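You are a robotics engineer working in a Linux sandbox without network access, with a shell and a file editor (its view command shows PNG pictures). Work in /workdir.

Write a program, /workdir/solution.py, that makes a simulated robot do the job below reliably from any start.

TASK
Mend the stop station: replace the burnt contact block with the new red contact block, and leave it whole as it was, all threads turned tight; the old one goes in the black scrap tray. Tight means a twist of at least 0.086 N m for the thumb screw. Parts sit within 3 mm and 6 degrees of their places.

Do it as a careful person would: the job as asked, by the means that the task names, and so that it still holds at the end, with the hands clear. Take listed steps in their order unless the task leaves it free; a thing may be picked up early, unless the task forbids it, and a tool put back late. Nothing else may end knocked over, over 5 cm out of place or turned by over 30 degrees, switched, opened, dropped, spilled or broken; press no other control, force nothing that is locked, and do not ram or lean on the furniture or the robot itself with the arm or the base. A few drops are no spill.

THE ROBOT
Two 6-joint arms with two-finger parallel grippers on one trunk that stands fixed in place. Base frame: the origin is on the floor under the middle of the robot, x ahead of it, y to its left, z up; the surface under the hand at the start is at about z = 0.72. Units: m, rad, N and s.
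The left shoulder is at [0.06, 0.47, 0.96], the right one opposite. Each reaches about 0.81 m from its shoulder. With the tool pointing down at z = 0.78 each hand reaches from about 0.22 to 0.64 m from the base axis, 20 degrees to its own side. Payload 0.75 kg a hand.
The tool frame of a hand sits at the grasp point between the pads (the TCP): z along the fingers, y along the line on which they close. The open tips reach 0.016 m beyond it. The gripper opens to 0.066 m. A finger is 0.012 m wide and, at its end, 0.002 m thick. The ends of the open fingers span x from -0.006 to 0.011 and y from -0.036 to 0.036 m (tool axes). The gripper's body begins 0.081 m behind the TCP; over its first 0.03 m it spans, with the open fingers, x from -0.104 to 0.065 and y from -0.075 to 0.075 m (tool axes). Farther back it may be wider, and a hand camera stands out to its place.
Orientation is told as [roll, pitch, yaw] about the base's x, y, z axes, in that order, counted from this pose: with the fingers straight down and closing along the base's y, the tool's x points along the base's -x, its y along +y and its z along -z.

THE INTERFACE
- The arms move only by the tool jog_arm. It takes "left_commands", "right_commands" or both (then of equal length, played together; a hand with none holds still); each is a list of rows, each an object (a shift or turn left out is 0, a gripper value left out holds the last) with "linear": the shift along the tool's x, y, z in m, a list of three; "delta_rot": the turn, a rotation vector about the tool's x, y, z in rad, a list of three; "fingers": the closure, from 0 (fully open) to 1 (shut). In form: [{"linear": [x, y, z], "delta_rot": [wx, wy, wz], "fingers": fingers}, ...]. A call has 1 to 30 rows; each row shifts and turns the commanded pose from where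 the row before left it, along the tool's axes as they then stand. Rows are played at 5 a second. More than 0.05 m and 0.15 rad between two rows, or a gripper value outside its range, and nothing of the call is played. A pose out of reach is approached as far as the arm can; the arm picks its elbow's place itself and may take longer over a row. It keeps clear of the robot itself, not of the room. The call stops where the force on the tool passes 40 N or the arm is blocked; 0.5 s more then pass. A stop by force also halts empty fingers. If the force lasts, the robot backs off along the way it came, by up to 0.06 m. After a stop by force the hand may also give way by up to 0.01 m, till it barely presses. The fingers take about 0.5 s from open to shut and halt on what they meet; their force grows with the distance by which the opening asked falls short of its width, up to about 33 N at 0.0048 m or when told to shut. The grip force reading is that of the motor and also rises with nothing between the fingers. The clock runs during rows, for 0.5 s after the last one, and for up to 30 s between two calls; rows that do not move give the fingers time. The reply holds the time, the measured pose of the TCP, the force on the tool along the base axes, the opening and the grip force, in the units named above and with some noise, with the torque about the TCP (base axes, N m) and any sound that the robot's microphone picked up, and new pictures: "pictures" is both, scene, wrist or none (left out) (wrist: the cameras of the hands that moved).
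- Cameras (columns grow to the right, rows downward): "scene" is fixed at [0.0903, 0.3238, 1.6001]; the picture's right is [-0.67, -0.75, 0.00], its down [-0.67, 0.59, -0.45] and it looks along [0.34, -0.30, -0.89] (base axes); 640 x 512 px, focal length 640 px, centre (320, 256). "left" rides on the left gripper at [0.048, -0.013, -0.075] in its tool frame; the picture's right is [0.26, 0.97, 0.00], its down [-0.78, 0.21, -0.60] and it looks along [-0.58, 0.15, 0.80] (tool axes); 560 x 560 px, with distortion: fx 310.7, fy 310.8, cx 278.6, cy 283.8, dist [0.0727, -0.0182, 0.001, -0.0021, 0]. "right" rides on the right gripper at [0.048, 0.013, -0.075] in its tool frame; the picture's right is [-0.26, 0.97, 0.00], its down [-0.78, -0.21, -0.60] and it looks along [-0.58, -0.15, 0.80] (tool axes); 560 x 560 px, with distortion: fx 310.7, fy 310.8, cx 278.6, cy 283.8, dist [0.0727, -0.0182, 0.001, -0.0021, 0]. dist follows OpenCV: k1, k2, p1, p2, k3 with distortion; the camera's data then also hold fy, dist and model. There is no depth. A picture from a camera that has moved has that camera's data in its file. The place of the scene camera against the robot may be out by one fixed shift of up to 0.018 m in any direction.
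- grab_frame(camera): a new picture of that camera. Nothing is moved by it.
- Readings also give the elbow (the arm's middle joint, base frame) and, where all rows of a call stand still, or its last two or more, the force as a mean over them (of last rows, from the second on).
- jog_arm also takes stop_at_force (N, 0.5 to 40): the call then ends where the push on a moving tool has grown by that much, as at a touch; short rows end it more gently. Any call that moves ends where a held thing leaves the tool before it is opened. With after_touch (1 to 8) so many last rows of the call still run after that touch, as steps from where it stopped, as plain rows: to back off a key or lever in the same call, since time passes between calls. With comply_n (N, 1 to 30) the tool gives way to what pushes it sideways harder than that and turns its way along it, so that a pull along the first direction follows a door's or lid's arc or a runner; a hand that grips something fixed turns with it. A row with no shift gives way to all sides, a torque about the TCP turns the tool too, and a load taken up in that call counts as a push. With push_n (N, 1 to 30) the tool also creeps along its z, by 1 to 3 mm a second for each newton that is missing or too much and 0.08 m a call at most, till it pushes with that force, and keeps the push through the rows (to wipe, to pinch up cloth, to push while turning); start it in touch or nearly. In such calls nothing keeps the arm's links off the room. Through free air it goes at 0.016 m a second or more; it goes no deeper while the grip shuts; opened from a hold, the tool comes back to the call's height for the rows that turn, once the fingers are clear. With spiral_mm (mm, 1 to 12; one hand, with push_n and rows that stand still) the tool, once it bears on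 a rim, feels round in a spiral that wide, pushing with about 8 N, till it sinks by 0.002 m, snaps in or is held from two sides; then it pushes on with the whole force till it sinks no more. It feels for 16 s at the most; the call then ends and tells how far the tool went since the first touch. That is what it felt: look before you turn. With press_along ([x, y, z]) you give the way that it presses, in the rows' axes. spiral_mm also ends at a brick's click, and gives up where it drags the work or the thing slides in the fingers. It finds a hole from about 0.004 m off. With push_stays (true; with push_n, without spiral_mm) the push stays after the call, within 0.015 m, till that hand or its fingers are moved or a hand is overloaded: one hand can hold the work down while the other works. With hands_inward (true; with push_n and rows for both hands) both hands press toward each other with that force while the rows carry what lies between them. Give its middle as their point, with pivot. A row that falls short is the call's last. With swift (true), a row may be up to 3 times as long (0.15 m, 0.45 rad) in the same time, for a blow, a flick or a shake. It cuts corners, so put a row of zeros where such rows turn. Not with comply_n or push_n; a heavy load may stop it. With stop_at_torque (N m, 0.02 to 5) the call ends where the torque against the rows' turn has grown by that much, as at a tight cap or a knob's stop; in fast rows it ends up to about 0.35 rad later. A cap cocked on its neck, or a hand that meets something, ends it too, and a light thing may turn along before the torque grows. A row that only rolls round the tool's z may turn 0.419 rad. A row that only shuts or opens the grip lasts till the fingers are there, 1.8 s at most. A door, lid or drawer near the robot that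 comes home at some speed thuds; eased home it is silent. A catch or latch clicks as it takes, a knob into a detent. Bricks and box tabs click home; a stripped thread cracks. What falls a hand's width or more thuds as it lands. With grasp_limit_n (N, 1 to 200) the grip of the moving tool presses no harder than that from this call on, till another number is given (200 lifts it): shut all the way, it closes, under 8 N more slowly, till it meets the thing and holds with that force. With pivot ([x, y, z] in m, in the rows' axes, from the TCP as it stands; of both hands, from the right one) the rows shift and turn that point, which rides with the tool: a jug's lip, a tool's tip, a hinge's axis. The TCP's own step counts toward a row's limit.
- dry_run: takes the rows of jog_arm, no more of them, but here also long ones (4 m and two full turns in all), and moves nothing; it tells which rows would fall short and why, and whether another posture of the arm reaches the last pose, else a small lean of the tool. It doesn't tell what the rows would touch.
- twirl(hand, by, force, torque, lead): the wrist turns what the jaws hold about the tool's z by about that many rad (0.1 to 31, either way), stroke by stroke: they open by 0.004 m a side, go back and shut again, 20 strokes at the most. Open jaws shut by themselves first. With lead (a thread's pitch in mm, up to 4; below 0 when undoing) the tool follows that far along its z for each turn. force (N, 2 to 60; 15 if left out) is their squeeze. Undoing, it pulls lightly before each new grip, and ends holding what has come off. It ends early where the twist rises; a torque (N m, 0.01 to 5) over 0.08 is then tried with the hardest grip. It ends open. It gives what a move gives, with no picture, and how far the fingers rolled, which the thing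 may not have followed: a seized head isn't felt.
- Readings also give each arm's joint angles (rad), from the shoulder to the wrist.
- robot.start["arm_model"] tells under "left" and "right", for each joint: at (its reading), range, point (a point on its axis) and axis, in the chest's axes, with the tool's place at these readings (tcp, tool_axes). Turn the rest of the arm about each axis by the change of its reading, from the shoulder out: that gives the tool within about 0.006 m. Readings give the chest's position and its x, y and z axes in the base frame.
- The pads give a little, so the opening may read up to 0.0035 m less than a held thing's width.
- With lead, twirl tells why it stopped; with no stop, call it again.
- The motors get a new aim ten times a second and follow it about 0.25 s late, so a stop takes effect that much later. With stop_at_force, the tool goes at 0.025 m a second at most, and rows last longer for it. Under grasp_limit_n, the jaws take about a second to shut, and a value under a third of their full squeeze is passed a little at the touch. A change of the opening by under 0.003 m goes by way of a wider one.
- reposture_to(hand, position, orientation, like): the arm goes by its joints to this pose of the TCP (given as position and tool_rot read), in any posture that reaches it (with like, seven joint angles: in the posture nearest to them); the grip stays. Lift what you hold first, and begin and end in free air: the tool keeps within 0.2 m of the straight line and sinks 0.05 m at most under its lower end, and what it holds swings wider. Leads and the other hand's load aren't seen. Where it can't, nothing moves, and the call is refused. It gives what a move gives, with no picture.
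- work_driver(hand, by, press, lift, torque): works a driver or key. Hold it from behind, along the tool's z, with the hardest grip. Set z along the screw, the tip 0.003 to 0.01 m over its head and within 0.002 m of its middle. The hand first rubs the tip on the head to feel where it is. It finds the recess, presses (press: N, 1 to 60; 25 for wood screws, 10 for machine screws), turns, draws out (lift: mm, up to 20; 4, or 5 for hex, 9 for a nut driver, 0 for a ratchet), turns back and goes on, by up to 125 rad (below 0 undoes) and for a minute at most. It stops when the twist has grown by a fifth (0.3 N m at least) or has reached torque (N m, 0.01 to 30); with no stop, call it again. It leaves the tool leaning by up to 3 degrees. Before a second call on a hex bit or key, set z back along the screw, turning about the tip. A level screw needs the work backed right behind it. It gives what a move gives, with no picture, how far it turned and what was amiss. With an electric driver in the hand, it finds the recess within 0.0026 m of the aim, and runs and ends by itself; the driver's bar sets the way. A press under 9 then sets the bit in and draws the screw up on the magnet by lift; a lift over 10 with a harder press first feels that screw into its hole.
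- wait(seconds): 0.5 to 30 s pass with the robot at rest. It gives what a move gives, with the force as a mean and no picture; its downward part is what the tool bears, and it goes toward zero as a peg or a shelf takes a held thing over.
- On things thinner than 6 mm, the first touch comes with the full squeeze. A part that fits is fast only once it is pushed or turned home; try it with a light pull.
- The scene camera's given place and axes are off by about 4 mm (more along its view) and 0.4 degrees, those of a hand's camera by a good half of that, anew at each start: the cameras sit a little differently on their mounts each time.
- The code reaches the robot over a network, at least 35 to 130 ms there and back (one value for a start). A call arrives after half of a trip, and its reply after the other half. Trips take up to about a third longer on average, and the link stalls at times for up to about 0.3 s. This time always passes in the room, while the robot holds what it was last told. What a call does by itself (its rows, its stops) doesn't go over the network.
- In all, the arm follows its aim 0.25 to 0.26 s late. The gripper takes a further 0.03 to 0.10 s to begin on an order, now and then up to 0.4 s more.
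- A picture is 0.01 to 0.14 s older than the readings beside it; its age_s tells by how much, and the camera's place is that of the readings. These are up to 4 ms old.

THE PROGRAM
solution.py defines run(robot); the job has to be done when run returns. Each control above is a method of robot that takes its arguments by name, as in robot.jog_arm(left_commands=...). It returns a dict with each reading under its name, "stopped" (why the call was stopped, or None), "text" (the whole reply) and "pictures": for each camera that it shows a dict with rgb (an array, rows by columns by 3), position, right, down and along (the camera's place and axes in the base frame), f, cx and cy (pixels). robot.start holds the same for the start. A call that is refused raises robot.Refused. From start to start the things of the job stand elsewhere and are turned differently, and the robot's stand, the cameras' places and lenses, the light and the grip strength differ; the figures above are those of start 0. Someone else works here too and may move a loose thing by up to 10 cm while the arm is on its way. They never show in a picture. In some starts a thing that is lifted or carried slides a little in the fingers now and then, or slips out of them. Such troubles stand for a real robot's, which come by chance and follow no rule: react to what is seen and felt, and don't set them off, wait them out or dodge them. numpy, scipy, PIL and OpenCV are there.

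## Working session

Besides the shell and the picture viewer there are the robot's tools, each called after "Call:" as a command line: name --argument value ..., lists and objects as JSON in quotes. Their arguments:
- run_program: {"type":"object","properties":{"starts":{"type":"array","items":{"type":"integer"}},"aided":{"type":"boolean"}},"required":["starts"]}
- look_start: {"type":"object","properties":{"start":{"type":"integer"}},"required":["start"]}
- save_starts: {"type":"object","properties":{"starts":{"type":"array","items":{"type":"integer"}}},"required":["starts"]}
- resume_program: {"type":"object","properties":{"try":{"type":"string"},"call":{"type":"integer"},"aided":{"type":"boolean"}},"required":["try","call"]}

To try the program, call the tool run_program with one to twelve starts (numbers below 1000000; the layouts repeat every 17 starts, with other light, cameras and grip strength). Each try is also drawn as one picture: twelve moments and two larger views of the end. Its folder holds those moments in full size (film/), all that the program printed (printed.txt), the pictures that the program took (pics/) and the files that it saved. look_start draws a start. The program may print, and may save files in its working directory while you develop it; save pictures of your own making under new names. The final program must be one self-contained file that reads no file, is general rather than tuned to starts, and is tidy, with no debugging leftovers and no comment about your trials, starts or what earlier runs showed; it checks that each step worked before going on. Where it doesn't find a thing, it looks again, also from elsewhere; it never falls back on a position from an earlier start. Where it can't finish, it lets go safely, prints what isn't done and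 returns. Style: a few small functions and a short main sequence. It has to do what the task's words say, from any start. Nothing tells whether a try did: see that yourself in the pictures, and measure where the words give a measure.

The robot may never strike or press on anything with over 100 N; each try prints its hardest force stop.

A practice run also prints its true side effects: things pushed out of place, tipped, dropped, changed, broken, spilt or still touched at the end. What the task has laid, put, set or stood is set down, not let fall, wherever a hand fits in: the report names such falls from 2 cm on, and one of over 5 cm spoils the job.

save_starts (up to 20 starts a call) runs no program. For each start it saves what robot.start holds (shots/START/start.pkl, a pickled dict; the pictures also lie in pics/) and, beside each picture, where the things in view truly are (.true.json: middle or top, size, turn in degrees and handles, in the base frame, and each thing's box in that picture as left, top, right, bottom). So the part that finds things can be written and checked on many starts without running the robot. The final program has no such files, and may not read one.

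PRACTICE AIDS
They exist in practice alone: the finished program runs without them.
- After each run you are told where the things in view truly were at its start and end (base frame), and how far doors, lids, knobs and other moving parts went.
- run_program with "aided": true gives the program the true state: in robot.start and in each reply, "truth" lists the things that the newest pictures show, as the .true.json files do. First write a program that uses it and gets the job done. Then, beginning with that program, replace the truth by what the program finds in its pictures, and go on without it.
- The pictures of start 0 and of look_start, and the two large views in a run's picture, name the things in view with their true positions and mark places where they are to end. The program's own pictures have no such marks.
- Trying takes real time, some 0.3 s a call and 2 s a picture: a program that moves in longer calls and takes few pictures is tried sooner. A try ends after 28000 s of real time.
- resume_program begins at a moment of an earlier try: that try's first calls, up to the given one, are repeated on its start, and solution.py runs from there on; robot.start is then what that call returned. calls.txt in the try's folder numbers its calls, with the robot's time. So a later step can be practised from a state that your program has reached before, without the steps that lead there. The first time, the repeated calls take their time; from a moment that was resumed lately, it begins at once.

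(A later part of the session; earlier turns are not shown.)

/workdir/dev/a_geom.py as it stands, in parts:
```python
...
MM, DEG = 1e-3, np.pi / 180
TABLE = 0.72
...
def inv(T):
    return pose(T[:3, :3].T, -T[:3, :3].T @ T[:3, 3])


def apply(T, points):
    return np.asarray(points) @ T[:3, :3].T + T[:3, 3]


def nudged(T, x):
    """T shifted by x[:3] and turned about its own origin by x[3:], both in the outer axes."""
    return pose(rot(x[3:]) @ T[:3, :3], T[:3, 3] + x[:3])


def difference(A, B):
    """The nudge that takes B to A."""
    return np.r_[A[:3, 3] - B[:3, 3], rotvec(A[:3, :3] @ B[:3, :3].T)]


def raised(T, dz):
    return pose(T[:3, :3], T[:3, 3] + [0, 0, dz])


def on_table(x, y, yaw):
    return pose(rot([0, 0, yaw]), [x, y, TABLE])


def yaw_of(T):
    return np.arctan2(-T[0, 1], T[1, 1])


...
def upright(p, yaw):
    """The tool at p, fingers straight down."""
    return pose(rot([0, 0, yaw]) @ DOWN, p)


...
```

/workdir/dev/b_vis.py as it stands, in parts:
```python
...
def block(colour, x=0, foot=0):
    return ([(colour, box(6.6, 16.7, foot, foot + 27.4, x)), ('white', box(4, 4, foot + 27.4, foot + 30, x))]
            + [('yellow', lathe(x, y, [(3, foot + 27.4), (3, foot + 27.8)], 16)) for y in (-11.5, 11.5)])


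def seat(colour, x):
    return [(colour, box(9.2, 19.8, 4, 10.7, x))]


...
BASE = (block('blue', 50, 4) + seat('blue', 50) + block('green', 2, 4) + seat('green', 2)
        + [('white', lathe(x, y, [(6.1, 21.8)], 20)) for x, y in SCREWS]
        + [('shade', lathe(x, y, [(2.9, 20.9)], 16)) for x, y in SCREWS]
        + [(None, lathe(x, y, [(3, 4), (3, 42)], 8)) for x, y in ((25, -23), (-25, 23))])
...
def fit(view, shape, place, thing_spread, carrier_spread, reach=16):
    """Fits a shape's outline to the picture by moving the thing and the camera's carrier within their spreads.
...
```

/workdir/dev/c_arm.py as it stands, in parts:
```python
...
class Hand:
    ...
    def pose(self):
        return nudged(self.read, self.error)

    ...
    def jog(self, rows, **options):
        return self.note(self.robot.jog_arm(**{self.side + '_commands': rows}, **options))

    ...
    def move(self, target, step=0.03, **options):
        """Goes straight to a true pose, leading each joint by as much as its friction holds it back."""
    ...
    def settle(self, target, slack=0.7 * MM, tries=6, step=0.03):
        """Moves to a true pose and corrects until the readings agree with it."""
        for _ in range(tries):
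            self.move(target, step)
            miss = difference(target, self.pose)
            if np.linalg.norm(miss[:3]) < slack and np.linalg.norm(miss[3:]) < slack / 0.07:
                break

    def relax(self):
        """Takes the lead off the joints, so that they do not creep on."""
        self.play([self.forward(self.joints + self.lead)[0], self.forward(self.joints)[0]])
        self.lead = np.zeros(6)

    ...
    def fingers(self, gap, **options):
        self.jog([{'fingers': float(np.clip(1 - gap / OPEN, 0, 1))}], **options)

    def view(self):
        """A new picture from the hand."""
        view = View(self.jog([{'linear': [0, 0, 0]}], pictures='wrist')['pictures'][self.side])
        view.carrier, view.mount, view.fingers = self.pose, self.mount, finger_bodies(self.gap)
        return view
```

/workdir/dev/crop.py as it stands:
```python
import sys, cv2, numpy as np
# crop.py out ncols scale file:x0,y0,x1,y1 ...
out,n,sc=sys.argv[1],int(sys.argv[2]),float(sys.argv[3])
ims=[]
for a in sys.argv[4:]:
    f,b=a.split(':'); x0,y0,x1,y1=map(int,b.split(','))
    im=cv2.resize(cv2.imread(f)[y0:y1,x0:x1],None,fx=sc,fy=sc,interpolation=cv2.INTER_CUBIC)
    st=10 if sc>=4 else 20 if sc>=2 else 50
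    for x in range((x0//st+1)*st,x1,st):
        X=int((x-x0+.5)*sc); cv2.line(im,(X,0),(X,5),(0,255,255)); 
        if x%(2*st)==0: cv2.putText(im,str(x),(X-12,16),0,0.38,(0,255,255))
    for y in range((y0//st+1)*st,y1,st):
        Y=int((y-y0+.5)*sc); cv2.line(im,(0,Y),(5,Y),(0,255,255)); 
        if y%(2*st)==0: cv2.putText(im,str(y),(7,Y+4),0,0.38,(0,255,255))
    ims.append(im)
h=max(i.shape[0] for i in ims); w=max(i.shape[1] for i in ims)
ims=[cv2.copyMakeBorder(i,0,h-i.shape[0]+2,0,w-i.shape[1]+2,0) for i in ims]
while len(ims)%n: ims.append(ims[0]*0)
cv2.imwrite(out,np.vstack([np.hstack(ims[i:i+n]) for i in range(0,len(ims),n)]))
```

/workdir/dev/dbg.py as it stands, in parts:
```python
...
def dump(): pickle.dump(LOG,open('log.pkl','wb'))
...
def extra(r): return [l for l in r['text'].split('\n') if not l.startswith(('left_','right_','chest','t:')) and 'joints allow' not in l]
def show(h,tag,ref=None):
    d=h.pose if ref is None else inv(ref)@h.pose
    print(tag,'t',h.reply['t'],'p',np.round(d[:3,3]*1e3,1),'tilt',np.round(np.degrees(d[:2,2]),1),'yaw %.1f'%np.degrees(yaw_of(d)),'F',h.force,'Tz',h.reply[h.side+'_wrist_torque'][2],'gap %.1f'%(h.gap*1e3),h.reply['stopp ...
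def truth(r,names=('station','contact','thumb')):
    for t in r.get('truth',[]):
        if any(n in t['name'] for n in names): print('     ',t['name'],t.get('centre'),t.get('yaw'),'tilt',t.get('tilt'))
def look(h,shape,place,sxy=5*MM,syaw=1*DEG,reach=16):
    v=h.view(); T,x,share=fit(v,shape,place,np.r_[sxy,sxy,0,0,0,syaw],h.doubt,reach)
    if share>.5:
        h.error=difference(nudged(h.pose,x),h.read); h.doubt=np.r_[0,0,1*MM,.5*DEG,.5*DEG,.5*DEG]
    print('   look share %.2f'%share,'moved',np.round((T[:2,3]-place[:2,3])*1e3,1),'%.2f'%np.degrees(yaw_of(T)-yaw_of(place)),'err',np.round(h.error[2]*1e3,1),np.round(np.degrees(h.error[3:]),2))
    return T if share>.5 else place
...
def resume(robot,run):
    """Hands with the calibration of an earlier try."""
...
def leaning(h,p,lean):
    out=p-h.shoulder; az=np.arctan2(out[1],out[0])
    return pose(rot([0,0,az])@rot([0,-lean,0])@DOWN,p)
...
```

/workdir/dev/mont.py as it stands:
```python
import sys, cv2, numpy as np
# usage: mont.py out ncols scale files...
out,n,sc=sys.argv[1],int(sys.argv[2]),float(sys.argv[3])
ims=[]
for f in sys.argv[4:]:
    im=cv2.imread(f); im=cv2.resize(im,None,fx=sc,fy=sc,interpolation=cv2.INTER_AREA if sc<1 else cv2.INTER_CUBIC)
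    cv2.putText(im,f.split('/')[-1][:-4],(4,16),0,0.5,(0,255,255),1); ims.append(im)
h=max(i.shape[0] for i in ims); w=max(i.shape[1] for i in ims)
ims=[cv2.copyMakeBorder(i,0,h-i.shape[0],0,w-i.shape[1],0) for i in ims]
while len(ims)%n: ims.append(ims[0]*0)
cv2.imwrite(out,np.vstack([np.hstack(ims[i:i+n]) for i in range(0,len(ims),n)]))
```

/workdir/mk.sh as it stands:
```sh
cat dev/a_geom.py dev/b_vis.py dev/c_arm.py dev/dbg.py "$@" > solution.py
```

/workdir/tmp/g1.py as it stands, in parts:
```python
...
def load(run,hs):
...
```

View /workdir/tmp/m.png

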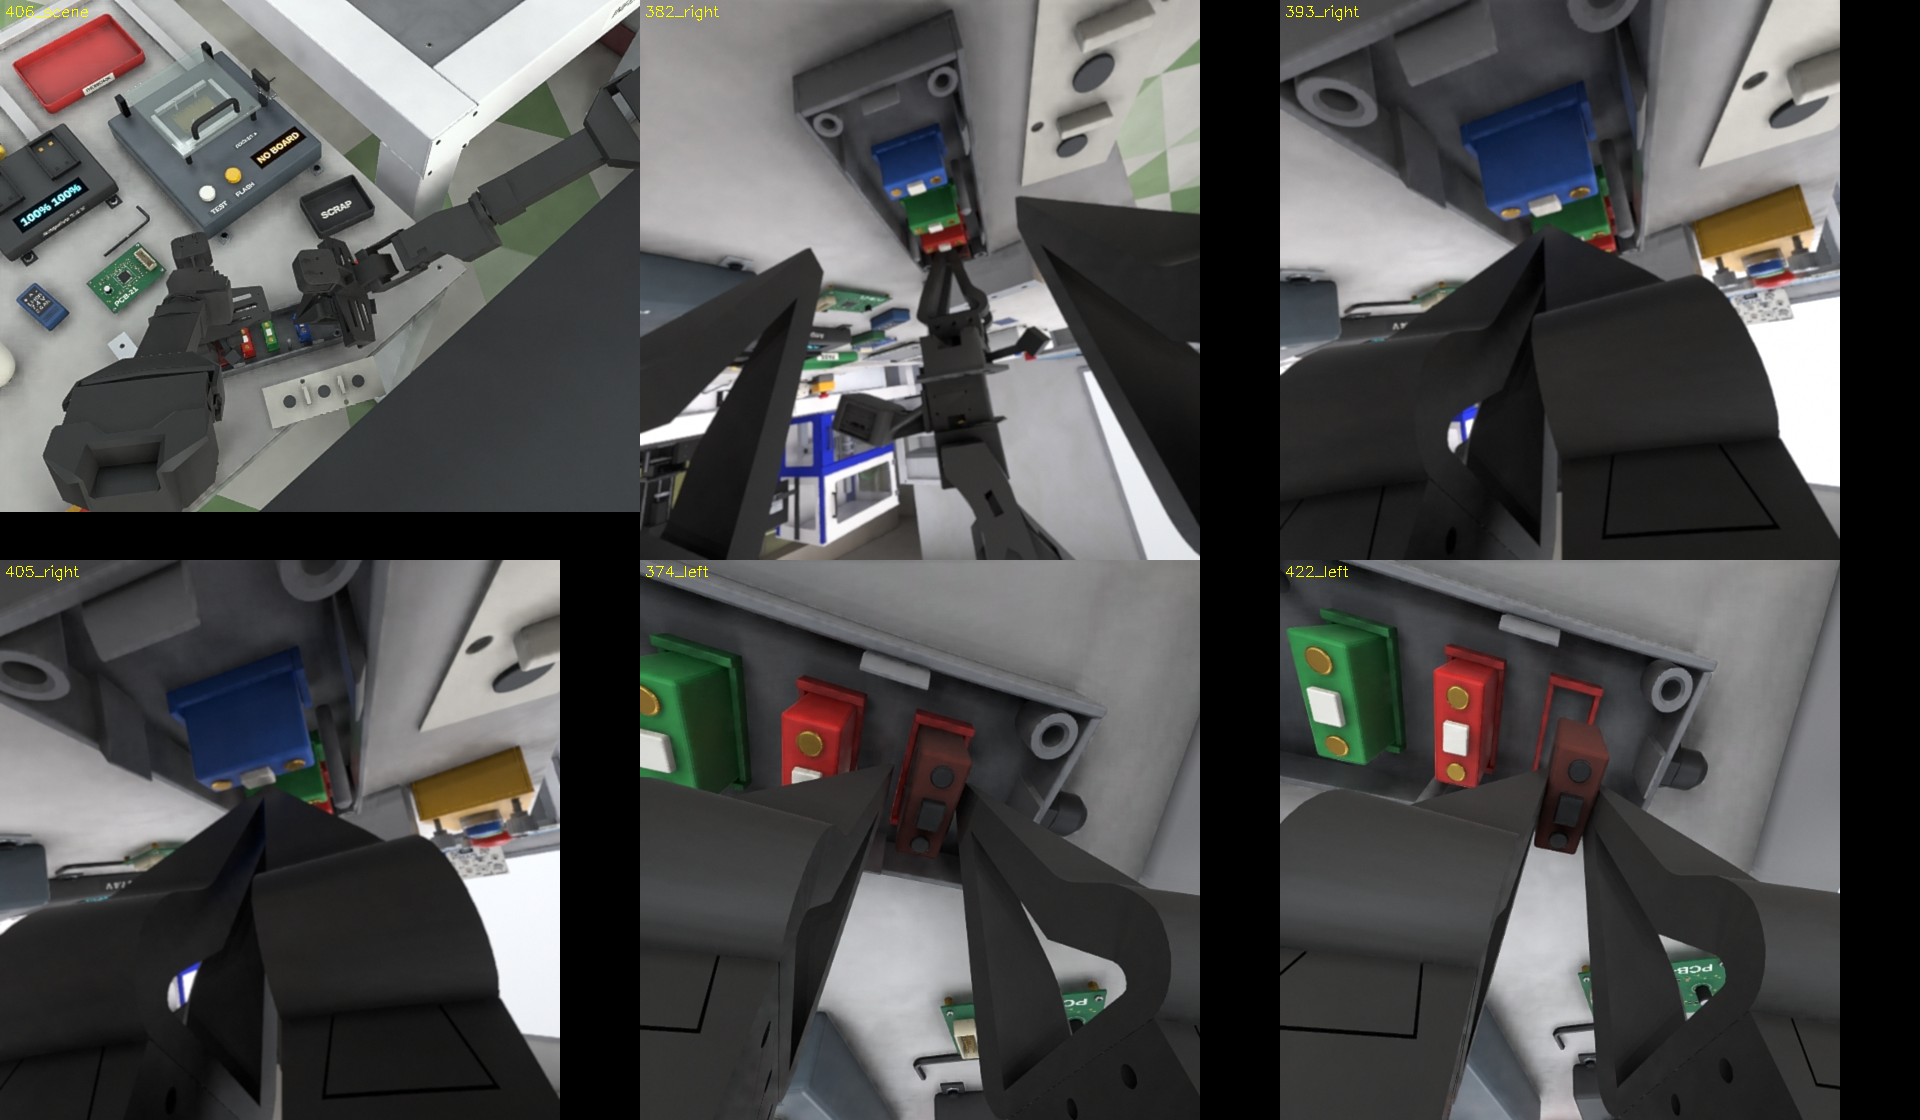

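```bash
cd /workdir && cat >> dev/dbg.py <<'E'
def held(h,shape,grip,reach=16):
    v=h.view(); T,x,share=fit(v,shape,h.pose@grip,np.r_[[2*MM]*3,[3*DEG]*3],np.zeros(6),reach); g=inv(h.pose)@T
    d=difference(g,grip); print('   held share %.2f'%share,np.round(d[:3]*1e3,2),np.round(np.degrees(d[3:]),2))
    return g
E
cat > dev/e11.py <<'E'
def run(robot):
  try:
    L,R=resume(robot,'014_start0')
    S=on_table(.360,.181,-113*DEG)
    at=lambda x,y,z,a=0: upright(apply(S,np.array([x,y,z])*MM),yaw_of(S)+a)
    A=np.pi/2; SH=BASE+block('red',-33,4)+seat('red',-33)+seat('red',-67)
    R.move(raised(R.pose,.05)); R.move(upright([.25,-.25,1.02],0))
    L.move(at(-67,3,100,A)); L.view()
    tr=lambda z: leaning(L,np.array([.452,-.03,TABLE+z*MM]),20*DEG)
    L.move(tr(100)); L.settle(tr(60),2*MM); L.view(); L.move(tr(42),step=.007); show(L,'tray'); 
    down=(L.pose[:3,:3].T@[0,0,-1]).tolist()
    L.jog([{'linear':[0,0,0]}]*8,push_n=2,press_along=down,pictures='wrist'); show(L,'pushed'); truth(L.reply,['burnt'])
    L.fingers(.035); L.move(tr(100)); L.view(); truth(L.reply,['burnt','tray'])
    B=on_table(.361,-.006,-170*DEG); BL=block('red')
    bt=lambda z: upright(apply(B,np.array([0,3,z])*MM),yaw_of(B)+A)
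    L.settle(bt(80),2*MM); B=look(L,BL,B,5*MM,5*DEG); L.settle(bt(50)); B=look(L,BL,B,2*MM,2*DEG)
    L.settle(bt(29),step=.007); L.relax(); B=look(L,BL,B,2*MM,2*DEG); show(L,'at',B); G=inv(L.pose)@B
    L.jog([{'fingers':1}],grasp_limit_n=200); show(L,'shut',B); G=held(L,BL,G)
    L.move(bt(100)); G=held(L,BL,G); truth(L.reply,['red contact'])
    tgt=lambda z: S@pose(p=[-.067,0,z*MM])@inv(G)
    L.move(tgt(70)); L.settle(tgt(50),2*MM); S=look(L,SH,S); G=held(L,BL,G)
    L.settle(tgt(28),step=.007); S=look(L,SH,S); L.settle(tgt(14),.5*MM,step=.005); S=look(L,SH,S); G=held(L,BL,G)
    L.settle(tgt(13),.4*MM,step=.005); S=look(L,SH,S); print('block in seat frame',np.round(difference(inv(S)@L.pose@G,pose(p=[-.067,0,.004]))*[1e3,1e3,1e3,57.3,57.3,57.3],2)); truth(L.reply,['red contact','base'])
  finally: dump()
E
sh mk.sh dev/e11.py
```

```text
(no output)
```

Call:
resume_program --try "014_start0" --call 379 --aided true

```text
start 0: the program ran to its end; ended at 701 s after 60 calls; force stops 0; side effects: station block red a is still touched; picture: runs/015_start0/film.png
truly, at the start (base frame, m): stop station base middle [0.372, 0.187, 0.741], turned -113.0 degrees; stop station lid middle [0.368, 0.179, 0.764], turned -113.0 degrees; red contact block middle [0.361, -0.006, 0.735], turned -170.0 degrees; red button head middle [0.387, 0.225, 0.789], turned -113.0 degrees; green button head middle [0.368, 0.179, 0.784], turned -113.0 degrees; blue button head middle [0.349, 0.133, 0.784], turned -113.0 degrees; thumb screw middle [0.381, 0.277, 0.762], turned -113.0 degrees; thumb screw middle [0.429, 0.257, 0.762], turned -113.0 degrees; thumb screw middle [0.308, 0.101, 0.762], turned -113.0 degrees; thumb screw middle [0.356, 0.081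, 0.762], turned -113.0 degrees; black scrap tray top [0.459, -0.04, 0.724], turned -104.0 degrees; screw stand middle [0.42, 0.345, 0.744], turned -90.0 degrees; circuit board middle [0.58, 0.28, 0.729], turned -86.0 degrees; small white cup middle [0.58, 0.5, 0.759], turned -90.0 degrees; battery pack middle [0.62, 0.4, 0.731], turned -80.0 degrees; hex key middle [0.655, 0.24, 0.722], turned -85.0 degrees
truly, at the end (base frame, m): stop station base middle [0.361, 0.183, 0.741], turned -112.0 degrees; white shield plate middle [0.252, 0.171, 0.727], turned -114.0 degrees; stop station lid middle [0.309, 0.444, 0.742], turned -91.0 degrees; red contact block middle [0.383, 0.237, 0.747], turned -113.0 degrees; red contact block middle [0.37, 0.205, 0.739], turned -112.0 degrees; green contact block middle [0.357, 0.173, 0.739], turned -112.0 degrees; blue contact block middle [0.339, 0.129, 0.739], turned -112.0 degrees; burnt contact block middle [0.457, -0.039, 0.739], turned -141.0 degrees; black scrap tray top [0.46, -0.041, 0.724], turned -104.0 degrees; screw stand middle [0.42, 0.345, 0.744], turned -90.0 degrees; circuit board middle [0.58, 0.28, 0.729], turned -86.0 degrees; test button middle [0.592, 0.11, 0.772], slid to -0.0 (shut 0.0, open 0.004); hex key middle [0.655, 0.24, 0.722], turned -85.0 degrees; flash button middle [0.592, 0.06, 0.772], slid to -0.0 (shut 0.0, open 0.004); battery pack middle [0.62, 0.4, 0.731], turned -80.0 degrees; black scrap tray middle [0.46, -0.041, 0.732], turned -104.0 degrees
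truly, parts that move: test button slides from 0 (shut) to 4 (open) mm: -0 at the start, -0 to -0 on the way, -0 at the end; flash button slides from 0 (shut) to 4 (open) mm: -0 at the start, -0 to -0 on the way, -0 at the end; tester lid clamp turns from 0 (shut) to 90 (open) degrees: 90 at the start, 90 to 90 on the way, 90 at the end; tester lid turns from 0 (shut) to 100 (open) degrees: -0 at the start, -0 to -0 on the way, -0 at the end; sprung pin bed slides from 0 (shut) to 1 (open) mm: -0 at the start, -0 to -0 on the way, -0 at the end
tray t 650.5 p [454.7 -33.2 773. ] tilt [ 12.9 -16.4] yaw -51.8 F [-3.6  5.3  2.8] Tz -0.03 gap 13.0  
pushed t 652.6 p [455.4 -34.5 760.1] tilt [ 13.1 -16.7] yaw -51.8 F [-6.9  8.9  8. ] Tz -0.03 gap 13.0  
      burnt contact block [0.455, -0.037, 0.744] -141.0 tilt 23
      burnt contact block [0.457, -0.039, 0.739] -141.0 tilt 0
      black scrap tray None -104.0 tilt None
      black scrap tray [0.46, -0.041, 0.732] -104.0 tilt 0
   look share 0.83 moved [-1.9 -1.3] -0.60 err -0.9 [ 1.72 -0.52 -0.28]
   look share 0.73 moved [ 0.7 -0.2] 0.21 err -1.2 [ 1.77 -1.42 -0.28]
   look share 0.58 moved [ 0.5 -0.4] -0.19 err -0.6 [ 1.8  -1.8  -0.26]
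at t 674.4 p [ 2.7  1.7 27.3] tilt [-0.2 -0.4] yaw 90.0 F [-4.1  5.2 -1.6] Tz 0.01 gap 34.6  
shut t 675.5 p [ 2.7  3.  27.6] tilt [-0.5 -0.1] yaw 90.1 F [  9.4 -13.9   0.1] Tz 0.02 gap 13.1  
   held share 0.75 [ 0.48 -2.61 -0.86] [-0.16  0.01 -0.07]
   held share 0.80 [-0.09  0.05  0.17] [-0.01 -0.13  0.07]
      red contact block [0.361, -0.007, 0.808] -170.0 tilt 0
      red contact block [0.37, 0.205, 0.739] -112.0 tilt 0
   look share 0.79 moved [-2.2 -6.1] 0.45 err -0.6 [ 2.01 -0.87 -0.4 ]
   held share 0.84 [ 0.63 -0.25 -1.55] [ 0.15  0.08 -0.09]
   look share 0.70 moved [-0.1  0.3] 0.10 err -0.6 [ 1.7  -0.72 -0.42]
   look share 0.79 moved [ 0.2 -0. ] -0.01 err -0.9 [ 1.76 -0.73 -0.42]
   held share 0.80 [-0.02  0.33  0.02] [-0.61  0.07 -0.41]
   look share 0.78 moved [-0.1 -0.1] 0.03 err -1.0 [ 1.84 -0.69 -0.43]
block in seat frame [-0.21 -0.19  8.78 -0.    0.23 -0.05]
      stop station base [0.361, 0.183, 0.741] -112.0 tilt 0
      red contact block [0.383, 0.237, 0.747] -113.0 tilt 0
      red contact block [0.37, 0.205, 0.739] -112.0 tilt 0
```

```bash
cd /workdir && P=runs/015_start0/pics; python dev/mont.py tmp/m.png 3 1 $(ls $P/*left.png | tail -13 | sed -n '1p;3p;4p;5p;8p;13p'); tail -1 runs/015_start0/calls.txt
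cat > dev/e12.py <<'E'
def run(robot):
  try:
    L,R=resume(robot,'015_start0')
    S=on_table(.3575,.175,-112*DEG)
    A=np.pi/2; SH=BASE+block('red',-33,4)+seat('red',-33)+seat('red',-67); BL=block('red')
    S=look(L,SH,S); G=held(L,BL,inv(L.pose)@S@pose(p=[-.067,0,.0128]))
    rep=lambda tag: (print(tag,np.round(difference(inv(S)@L.pose@G,pose(p=[-.067,0,.004]))*[1e3,1e3,1e3,57.3,57.3,57.3],2),L.force,extra(L.reply)), truth(L.reply,['red contact','base']))
    rep('start')
    for n in (3,3,8,12,18):
        down=(L.pose[:3,:3].T@[0,0,-1]).tolist()
        L.jog([{'linear':[0,0,0]}]*6,push_n=n,press_along=down,pictures='wrist'); rep(n)
    S=look(L,SH,S); G=held(L,BL,G); rep('end')
  finally: dump()
E
sh mk.sh dev/e12.py
```

```text
439 700.5 s jog_arm
```

View /workdir/tmp/m.png

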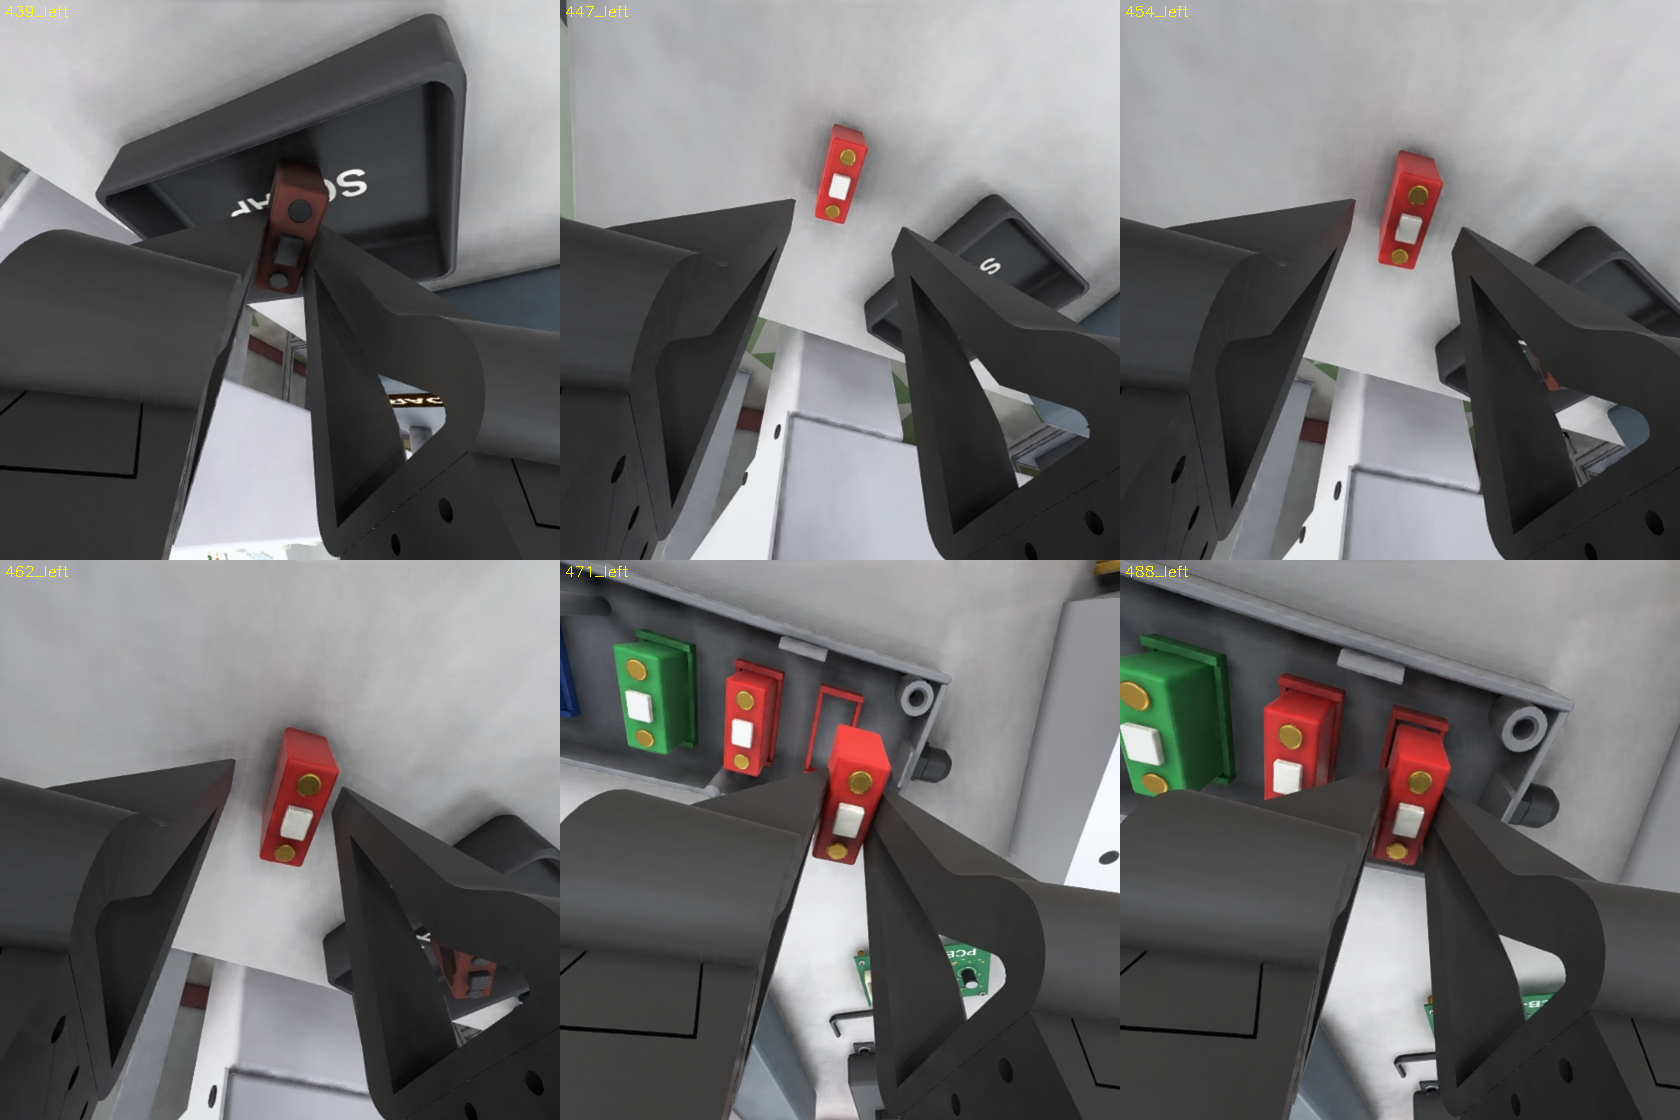

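Call:
resume_program --try "015_start0" --call 439 --aided true

```text
start 0: the program ran to its end; ended at 713 s after 9 calls; force stops 0; side effects: station block red a is still touched; picture: runs/016_start0/film.png
truly, at the start (base frame, m): stop station base middle [0.372, 0.187, 0.741], turned -113.0 degrees; stop station lid middle [0.368, 0.179, 0.764], turned -113.0 degrees; red contact block middle [0.361, -0.006, 0.735], turned -170.0 degrees; red button head middle [0.387, 0.225, 0.789], turned -113.0 degrees; green button head middle [0.368, 0.179, 0.784], turned -113.0 degrees; blue button head middle [0.349, 0.133, 0.784], turned -113.0 degrees; thumb screw middle [0.381, 0.277, 0.762], turned -113.0 degrees; thumb screw middle [0.429, 0.257, 0.762], turned -113.0 degrees; thumb screw middle [0.308, 0.101, 0.762], turned -113.0 degrees; thumb screw middle [0.356, 0.081, 0.762], turned -113.0 degrees; black scrap tray top [0.459, -0.04, 0.724], turned -104.0 degrees; screw stand middle [0.42, 0.345, 0.744], turned -90.0 degrees; circuit board middle [0.58, 0.28, 0.729], turned -86.0 degrees; small white cup middle [0.58, 0.5, 0.759], turned -90.0 degrees; battery pack middle [0.62, 0.4, 0.731], turned -80.0 degrees; hex key middle [0.655, 0.24, 0.722], turned -85.0 degrees
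truly, at the end (base frame, m): stop station base middle [0.361, 0.183, 0.741], turned -113.0 degrees; white shield plate middle [0.252, 0.171, 0.727], turned -114.0 degrees; red contact block middle [0.387, 0.234, 0.745], turned -113.0 degrees; red contact block middle [0.371, 0.205, 0.739], turned -113.0 degrees; green contact block middle [0.357, 0.173, 0.739], turned -113.0 degrees; blue contact block middle [0.339, 0.129, 0.739], turned -113.0 degrees; burnt contact block middle [0.457, -0.039, 0.739], turned -141.0 degrees; black scrap tray top [0.46, -0.041, 0.724], turned -104.0 degrees; screw stand middle [0.42, 0.345, 0.744], turned -90.0 degrees; circuit board middle [0.58, 0.28, 0.729], turned -86.0 degrees; test button middle [0.592, 0.11, 0.772], slid to -0.0 (shut 0.0, open 0.004); hex key middle [0.655, 0.24, 0.722], turned -85.0 degrees; flash button middle [0.592, 0.06, 0.772], slid to -0.0 (shut 0.0, open 0.004); black scrap tray middle [0.46, -0.041, 0.732], turned -104.0 degrees; battery pack middle [0.62, 0.4, 0.731], turned -80.0 degrees; small white cup middle [0.58, 0.5, 0.759], turned -90.0 degrees
truly, parts that move: test button slides from 0 (shut) to 4 (open) mm: -0 at the start, -0 to -0 on the way, -0 at the end; flash button slides from 0 (shut) to 4 (open) mm: -0 at the start, -0 to -0 on the way, -0 at the end
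   look share 0.74 moved [0.5 0.2] -0.33 err -0.8 [ 1.83 -0.56 -0.34]
   held share 0.66 [-2.23  0.98  2.48] [-3.55 -3.33 -0.48]
start [-1.01  2.04  6.32  3.26  3.51  0.48] [ 0.7 -0.2  2.4] []
      stop station base [0.361, 0.183, 0.741] -112.0 tilt 0
      red contact block [0.384, 0.236, 0.745] -113.0 tilt 4
      red contact block [0.37, 0.205, 0.739] -112.0 tilt 0
3 [-0.95  2.23  6.22  3.37  3.51  0.48] [-1.7  0.8  9.1] []
      stop station base [0.361, 0.183, 0.741] -112.0 tilt 0
      red contact block [0.384, 0.236, 0.745] -113.0 tilt 4
      red contact block [0.37, 0.205, 0.739] -112.0 tilt 0
3 [-0.99  2.33  6.22  3.37  3.51  0.48] [ 0.9 -0.4  7.5] []
      stop station base [0.361, 0.183, 0.741] -112.0 tilt 0
      red contact block [0.384, 0.236, 0.745] -113.0 tilt 4
      red contact block [0.37, 0.205, 0.739] -112.0 tilt 0
8 [-0.84  3.    6.01  3.54  3.39  0.48] [-2.5  1.7 11.8] []
      stop station base [0.361, 0.183, 0.741] -112.0 tilt 0
      red contact block [0.385, 0.235, 0.745] -113.0 tilt 4
      red contact block [0.37, 0.205, 0.739] -112.0 tilt 0
12 [-0.58  3.49  5.9   3.66  3.39  0.54] [-1.2  1.3 11.8] []
      stop station base [0.361, 0.183, 0.741] -113.0 tilt 0
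      red contact block [0.385, 0.235, 0.745] -113.0 tilt 4
      red contact block [0.37, 0.205, 0.739] -113.0 tilt 0
18 [-0.48  4.41  5.79  3.89  3.39  0.59] [-6.3  3.9 19.9] []
      stop station base [0.361, 0.183, 0.741] -113.0 tilt 0
      red contact block [0.386, 0.234, 0.744] -113.0 tilt 4
      red contact block [0.371, 0.205, 0.739] -113.0 tilt 0
   look share 0.71 moved [0.3 0. ] -0.08 err -0.7 [ 1.84 -0.61 -0.33]
   held share 0.65 [-0.16  0.06  0.25] [-0.1  -0.17  0.01]
end [-0.28  4.77  5.66  4.15  3.53  0.69] [-2.7  1.5 18.4] []
      stop station base [0.361, 0.183, 0.741] -113.0 tilt 0
      red contact block [0.387, 0.234, 0.745] -113.0 tilt 5
      red contact block [0.371, 0.205, 0.739] -113.0 tilt 0
```

```bash
cd /workdir && P=runs/015_start0/pics; ls $P/*left.png | tail -7 | tr '\n' ' '; python dev/crop.py tmp/m.png 3 5 $P/471_left.png:220,110,340,230 $P/488_left.png:240,130,360,250 runs/014_start0/pics/424_left.png:230,100,350,220; python - <<'E'
import pickle,numpy as np
L=pickle.load(open('/workdir/runs/015_start0/log.pkl','rb'))
for l in L[-22:]: r=l['reply']; print(r['t'],r['left_position'],r['left_ft_force'],[(t['centre'],t['tilt']) for t in r.get('truth',[]) if t['name']=='red contact block'][:1])
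L=pickle.load(open('/workdir/runs/016_start0/log.pkl','rb'))
for l in L[2:6]: r=l['reply']; print(r['t'],r['left_position'],r['left_ft_force'])
E
```

```text
runs/015_start0/pics/466_left.png runs/015_start0/pics/471_left.png runs/015_start0/pics/472_left.png runs/015_start0/pics/478_left.png runs/015_start0/pics/483_left.png runs/015_start0/pics/484_left.png runs/015_start0/pics/488_left.png 678.3 [0.3605, -0.0098, 0.8209] [0.4, -2.7, -5.8] [([0.361, -0.007, 0.808], 0)]
680.8 [0.3903, 0.2401, 0.8198] [10.4, -6.3, -4.6] [([0.388, 0.241, 0.808], 2)]
681.7 [0.3885, 0.241, 0.8018] [0.5, -0.5, 3.0] [([0.386, 0.242, 0.79], 1)]
682.5 [0.3858, 0.2427, 0.7956] [-8.2, 5.0, 2.2] [([0.383, 0.244, 0.784], 2)]
683.3 [0.3871, 0.2416, 0.7971] [-6.5, 4.1, -1.3] [([0.385, 0.243, 0.786], 2)]
684.3 [0.3879, 0.2411, 0.7977] [-5.5, 2.8, -0.9] [([0.385, 0.242, 0.786], 2)]
685.5 [0.3881, 0.241, 0.7979] [-5.2, 2.7, -0.7] [([0.386, 0.242, 0.787], 2)]
687.3 [0.3873, 0.2354, 0.7732] [2.4, -0.8, 3.1] [([0.385, 0.236, 0.762], 0)]
688.3 [0.3849, 0.2363, 0.7707] [7.3, -5.7, -4.0] [([0.383, 0.237, 0.759], 0)]
689.0 [0.3838, 0.2363, 0.7712] [-0.3, 0.0, -7.2] [([0.381, 0.237, 0.76], 1)]
689.9 [0.3852, 0.2368, 0.7736] [0.4, -0.5, -6.5] [([0.383, 0.238, 0.762], 1)]
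690.6 [0.386, 0.236, 0.7735] [0.3, 0.5, -4.0] [([0.384, 0.237, 0.762], 0)]
691.4 [0.3861, 0.2359, 0.7736] [0.2, -0.2, -3.9] [([0.384, 0.237, 0.762], 0)]
693.1 [0.3867, 0.2365, 0.7612] [-1.4, 0.9, 3.2] [([0.384, 0.237, 0.75], 0)]
694.1 [0.3861, 0.2371, 0.7592] [-3.1, 3.5, 3.4] [([0.384, 0.238, 0.748], 0)]
695.2 [0.3855, 0.2364, 0.7595] [1.2, -1.3, -2.5] [([0.383, 0.237, 0.748], 1)]
696.0 [0.3858, 0.236, 0.7596] [2.7, -1.1, -3.7] [([0.383, 0.237, 0.748], 0)]
697.0 [0.3859, 0.2359, 0.7597] [3.1, -1.2, -3.3] [([0.383, 0.237, 0.748], 0)]
697.9 [0.3872, 0.2346, 0.7599] [5.1, -4.1, -3.2] [([0.385, 0.235, 0.748], 1)]
698.9 [0.3862, 0.2358, 0.759] [4.6, -4.7, -1.8] [([0.384, 0.236, 0.748], 1)]
699.7 [0.3859, 0.2363, 0.759] [4.8, -2.7, -2.1] [([0.383, 0.237, 0.747], 0)]
700.5 [0.3857, 0.2363, 0.7589] [4.9, -2.6, -0.9] [([0.383, 0.237, 0.747], 0)]
699.7 [0.3879, 0.2346, 0.7622] [0.5, 0.5, 1.6]
699.7 [0.3879, 0.2346, 0.7622] [0.5, 0.5, 1.6]
700.6 [0.3877, 0.2347, 0.7622] [0.1, -0.7, 1.9]
701.7 [0.3876, 0.2348, 0.7622] [0.7, -0.2, 2.4]
```

View /workdir/tmp/m.png

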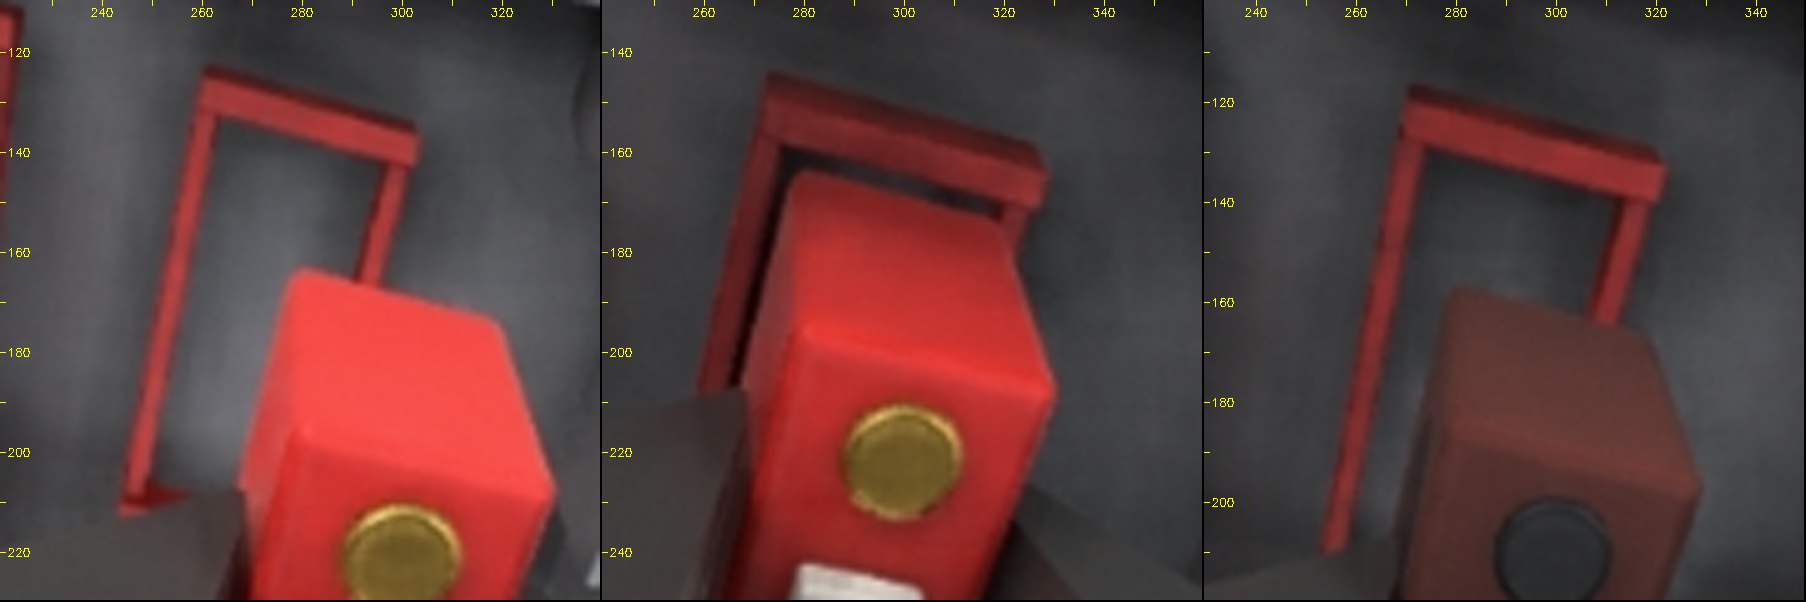

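```bash
cd /workdir && grep -n "68[4-6]\." runs/015_start0/calls.txt; cat > dev/e13.py <<'E'
def run(robot):
  try:
    L,R=resume(robot,'015_start0')
    S=on_table(.3575,.175,-112*DEG)
    SH=BASE+block('red',-33,4)+seat('red',-33)+seat('red',-67); BL=block('red')
    S=look(L,SH,S,reach=24); G=held(L,BL,inv(L.pose)@S@pose(p=[-.067,0,.05]),24); G=held(L,BL,G)
    off=lambda: difference(inv(S)@L.pose@G,pose(p=[-.067,0,.0107]))*[1e3,1e3,1e3,57.3,57.3,57.3]
    tgt=lambda z,x=0,y=0: S@pose(p=[-.067+x*MM,y*MM,.0107+z*MM])@inv(G)
    rng=np.random.default_rng(0)
    def both():
        nonlocal S,G
        v=L.view(); T,x,s=fit(v,SH,S,np.r_[3*MM,3*MM,0,0,0,DEG],L.doubt,10); S=T; L.error=difference(nudged(L.pose,x),L.read); v.carrier=L.pose
        T,x,s2=fit(v,BL,L.pose@G,np.r_[[2*MM]*3,[3*DEG]*3],np.zeros(6),10); G=inv(L.pose)@T
    for k in range(10):
        L.move(tgt(30,*rng.uniform(-8,8,2))); L.settle(tgt(10),1.5*MM); both(); t0=L.reply['t']
        L.settle(tgt(3),.5*MM,step=.004); both(); o=[off()]
        for z in (1.5,0,-1.5,-2.5,-2.5,-2.5):
            L.move(tgt(z),step=.001); o.append(off())
            if o[-1][2]<-1.7: break
        both(); print(k,'%.0fs'%(L.reply['t']-t0),' '.join(str(np.round(x[:3],1)) for x in o),'seen',np.round(off(),1),L.force,extra(L.reply))
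        L.move(tgt(6),step=.002)
        if extra(L.reply): print(extra(L.reply))
  finally: dump()
E
sh mk.sh dev/e13.py
```

```text
423:423 684.3 s jog_arm
424:424 685.5 s jog_arm
```

Call:
resume_program --try "015_start0" --call 424 --aided false

```text
start 0: the program ran to its end; ended at 890 s after 171 calls; force stops 0; side effects: station block red a is still touched; picture: runs/017_start0/film.png
truly, at the start (base frame, m): stop station base middle [0.372, 0.187, 0.741], turned -113.0 degrees; stop station lid middle [0.368, 0.179, 0.764], turned -113.0 degrees; red contact block middle [0.361, -0.006, 0.735], turned -170.0 degrees; red button head middle [0.387, 0.225, 0.789], turned -113.0 degrees; green button head middle [0.368, 0.179, 0.784], turned -113.0 degrees; blue button head middle [0.349, 0.133, 0.784], turned -113.0 degrees; thumb screw middle [0.381, 0.277, 0.762], turned -113.0 degrees; thumb screw middle [0.429, 0.257, 0.762], turned -113.0 degrees; thumb screw middle [0.308, 0.101, 0.762], turned -113.0 degrees; thumb screw middle [0.356, 0.081, 0.762], turned -113.0 degrees; black scrap tray top [0.459, -0.04, 0.724], turned -104.0 degrees; screw stand middle [0.42, 0.345, 0.744], turned -90.0 degrees; circuit board middle [0.58, 0.28, 0.729], turned -86.0 degrees; small white cup middle [0.58, 0.5, 0.759], turned -90.0 degrees; battery pack middle [0.62, 0.4, 0.731], turned -80.0 degrees; hex key middle [0.655, 0.24, 0.722], turned -85.0 degrees
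truly, at the end (base frame, m): stop station base middle [0.37, 0.192, 0.741], turned -114.0 degrees; white shield plate middle [0.252, 0.171, 0.727], turned -114.0 degrees; stop station lid middle [0.309, 0.444, 0.742], turned -91.0 degrees; red contact block middle [0.419, 0.259, 0.777], turned -112.0 degrees; red contact block middle [0.38, 0.214, 0.739], turned -114.0 degrees; green contact block middle [0.365, 0.182, 0.739], turned -114.0 degrees; blue contact block middle [0.346, 0.138, 0.739], turned -114.0 degrees; red button head middle [0.31, 0.494, 0.767], turned -91.0 degrees; thumb screw middle [0.283, 0.35, 0.75], turned 65.0 degrees; burnt contact block middle [0.457, -0.039, 0.739], turned -141.0 degrees; black scrap tray top [0.46, -0.041, 0.724], turned -104.0 degrees; screw stand middle [0.42, 0.345, 0.744], turned -90.0 degrees; circuit board middle [0.58, 0.28, 0.729], turned -86.0 degrees; test button middle [0.592, 0.11, 0.772], slid to -0.0 (shut 0.0, open 0.004); hex key middle [0.655, 0.24, 0.722], turned -85.0 degrees; battery pack middle [0.62, 0.4, 0.731], turned -80.0 degrees
truly, parts that move: test button slides from 0 (shut) to 4 (open) mm: -0 at the start, -0 to -0 on the way, -0 at the end
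   look share 0.80 moved [ 0.4 -0.2] -0.33 err -0.4 [ 1.99 -0.83 -0.2 ]
   held share 0.29 [ 0.2  -2.16  1.33] [ 0.83 -0.22  1.07]
   held share 0.38 [ 0.02 -0.97  1.07] [-0.    0.05  3.43]
0 15s [ 3.1 -4.5  4.7] [-0.7 -0.3  2.6] [-0.   1.9  1.1] [ 0.7  3.4 -0.8] [-0.7 -1.6 -3.9] seen [ 3.4 -3.3 -1.5 -0.6 -7.9 -0. ] [ 3.2 -2.4  2. ] []
1 12s [0.2 1.1 3.7] [1.3 0.1 0.3] [-1.3 -0.4  0.2] [ 0.1  0.2 -3.1] seen [ 3.2 -2.8 -3.7 -0.1  0.   0.1] [-2.5  1.6  2.7] []
2 12s [-0.2 -4.   2.7] [ 0.3 -2.   2.8] [0.8 0.7 1.9] [ 0.6  1.1 -5.5] seen [ 2.9  5.4 -5.   1.4 -0.9 -0.6] [-1.2  0.   4. ] []
3 14s [0.5 4.2 2.9] [-0.3  0.1  0.2] [-0.4 -0.6 -0.6] [-0.1 -0.5 -0.7] [-0.  -0.6 -2.9] seen [ 3.1 -3.7 -4.1 -0.2  1.  -0. ] [-5.5  3.8  3.9] []
4 13s [-0.1 -0.3  3.2] [0.6 0.5 2.7] [-0.5 -0.7 -0.9] [-0.2  0.  -1. ] [-0.2 -0.4 -3.4] seen [ 3.  -2.6 -3.9  0.9 -0.5 -0.1] [-6.9  5.9  3.4] []
5 18s [ 0.7 -3.7 -1.5] [-0.6  0.2  2.1] [-0.8  0.5  1.6] [-1.2  0.   1.1] [-0.5  0.2  0.3] [-1.1  0.1 -7.7] seen [ -0.6  -2.2 -10.    0.7   6.5   1.5] [ 0.9 -2.4  3.8] []
6 13s [-0.5 -3.3 -4.3] [-1.4 -1.3  2.3] [0.8 1.8 0.2] [ 1.1  3.1 -1.1] [ 0.3 -2.4 -3. ] seen [-1.5 -2.6 -4.8  1.3  2.8 -0.1] [ 0.  -0.4  3.1] []
7 13s [ 0.9 -1.4  2.3] [-0.4 -0.3  4.1] [-0.1  1.3  0.4] [-0.4 -0.1 -2.6] seen [-1.3 -0.9 -3.6  0.6  3.  -0.3] [-9.1  5.5  3. ] []
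8 14s [ 0.4 -0.8 -1.8] [-0.6 -1.3  0.7] [-0.2  0.6 -0.6] [ 1.   2.1 -1.1] [-1.  -1.8 -4.1] seen [-0.9 -1.1 -4.6 -0.3  2.8 -0.2] [ 2.4 -2.3  3.2] []
9 13s [ 0.4 -0.2 -0.4] [-0.3  2.   4. ] [1.1 1.3 0.7] [ 0.6 -0.9 -3.1] seen [-0.5 -0.5 -3.3 -0.3  3.3 -0.3] [-4.6  3.   2.2] []
```

```bash
cd /workdir && P=runs/017_start0/pics; python dev/mont.py tmp/m.png 3 1 $(ls $P/*left.png | sed -n '1p;2p;4p;6p;10p;30p')
```

```text
(no output)
```

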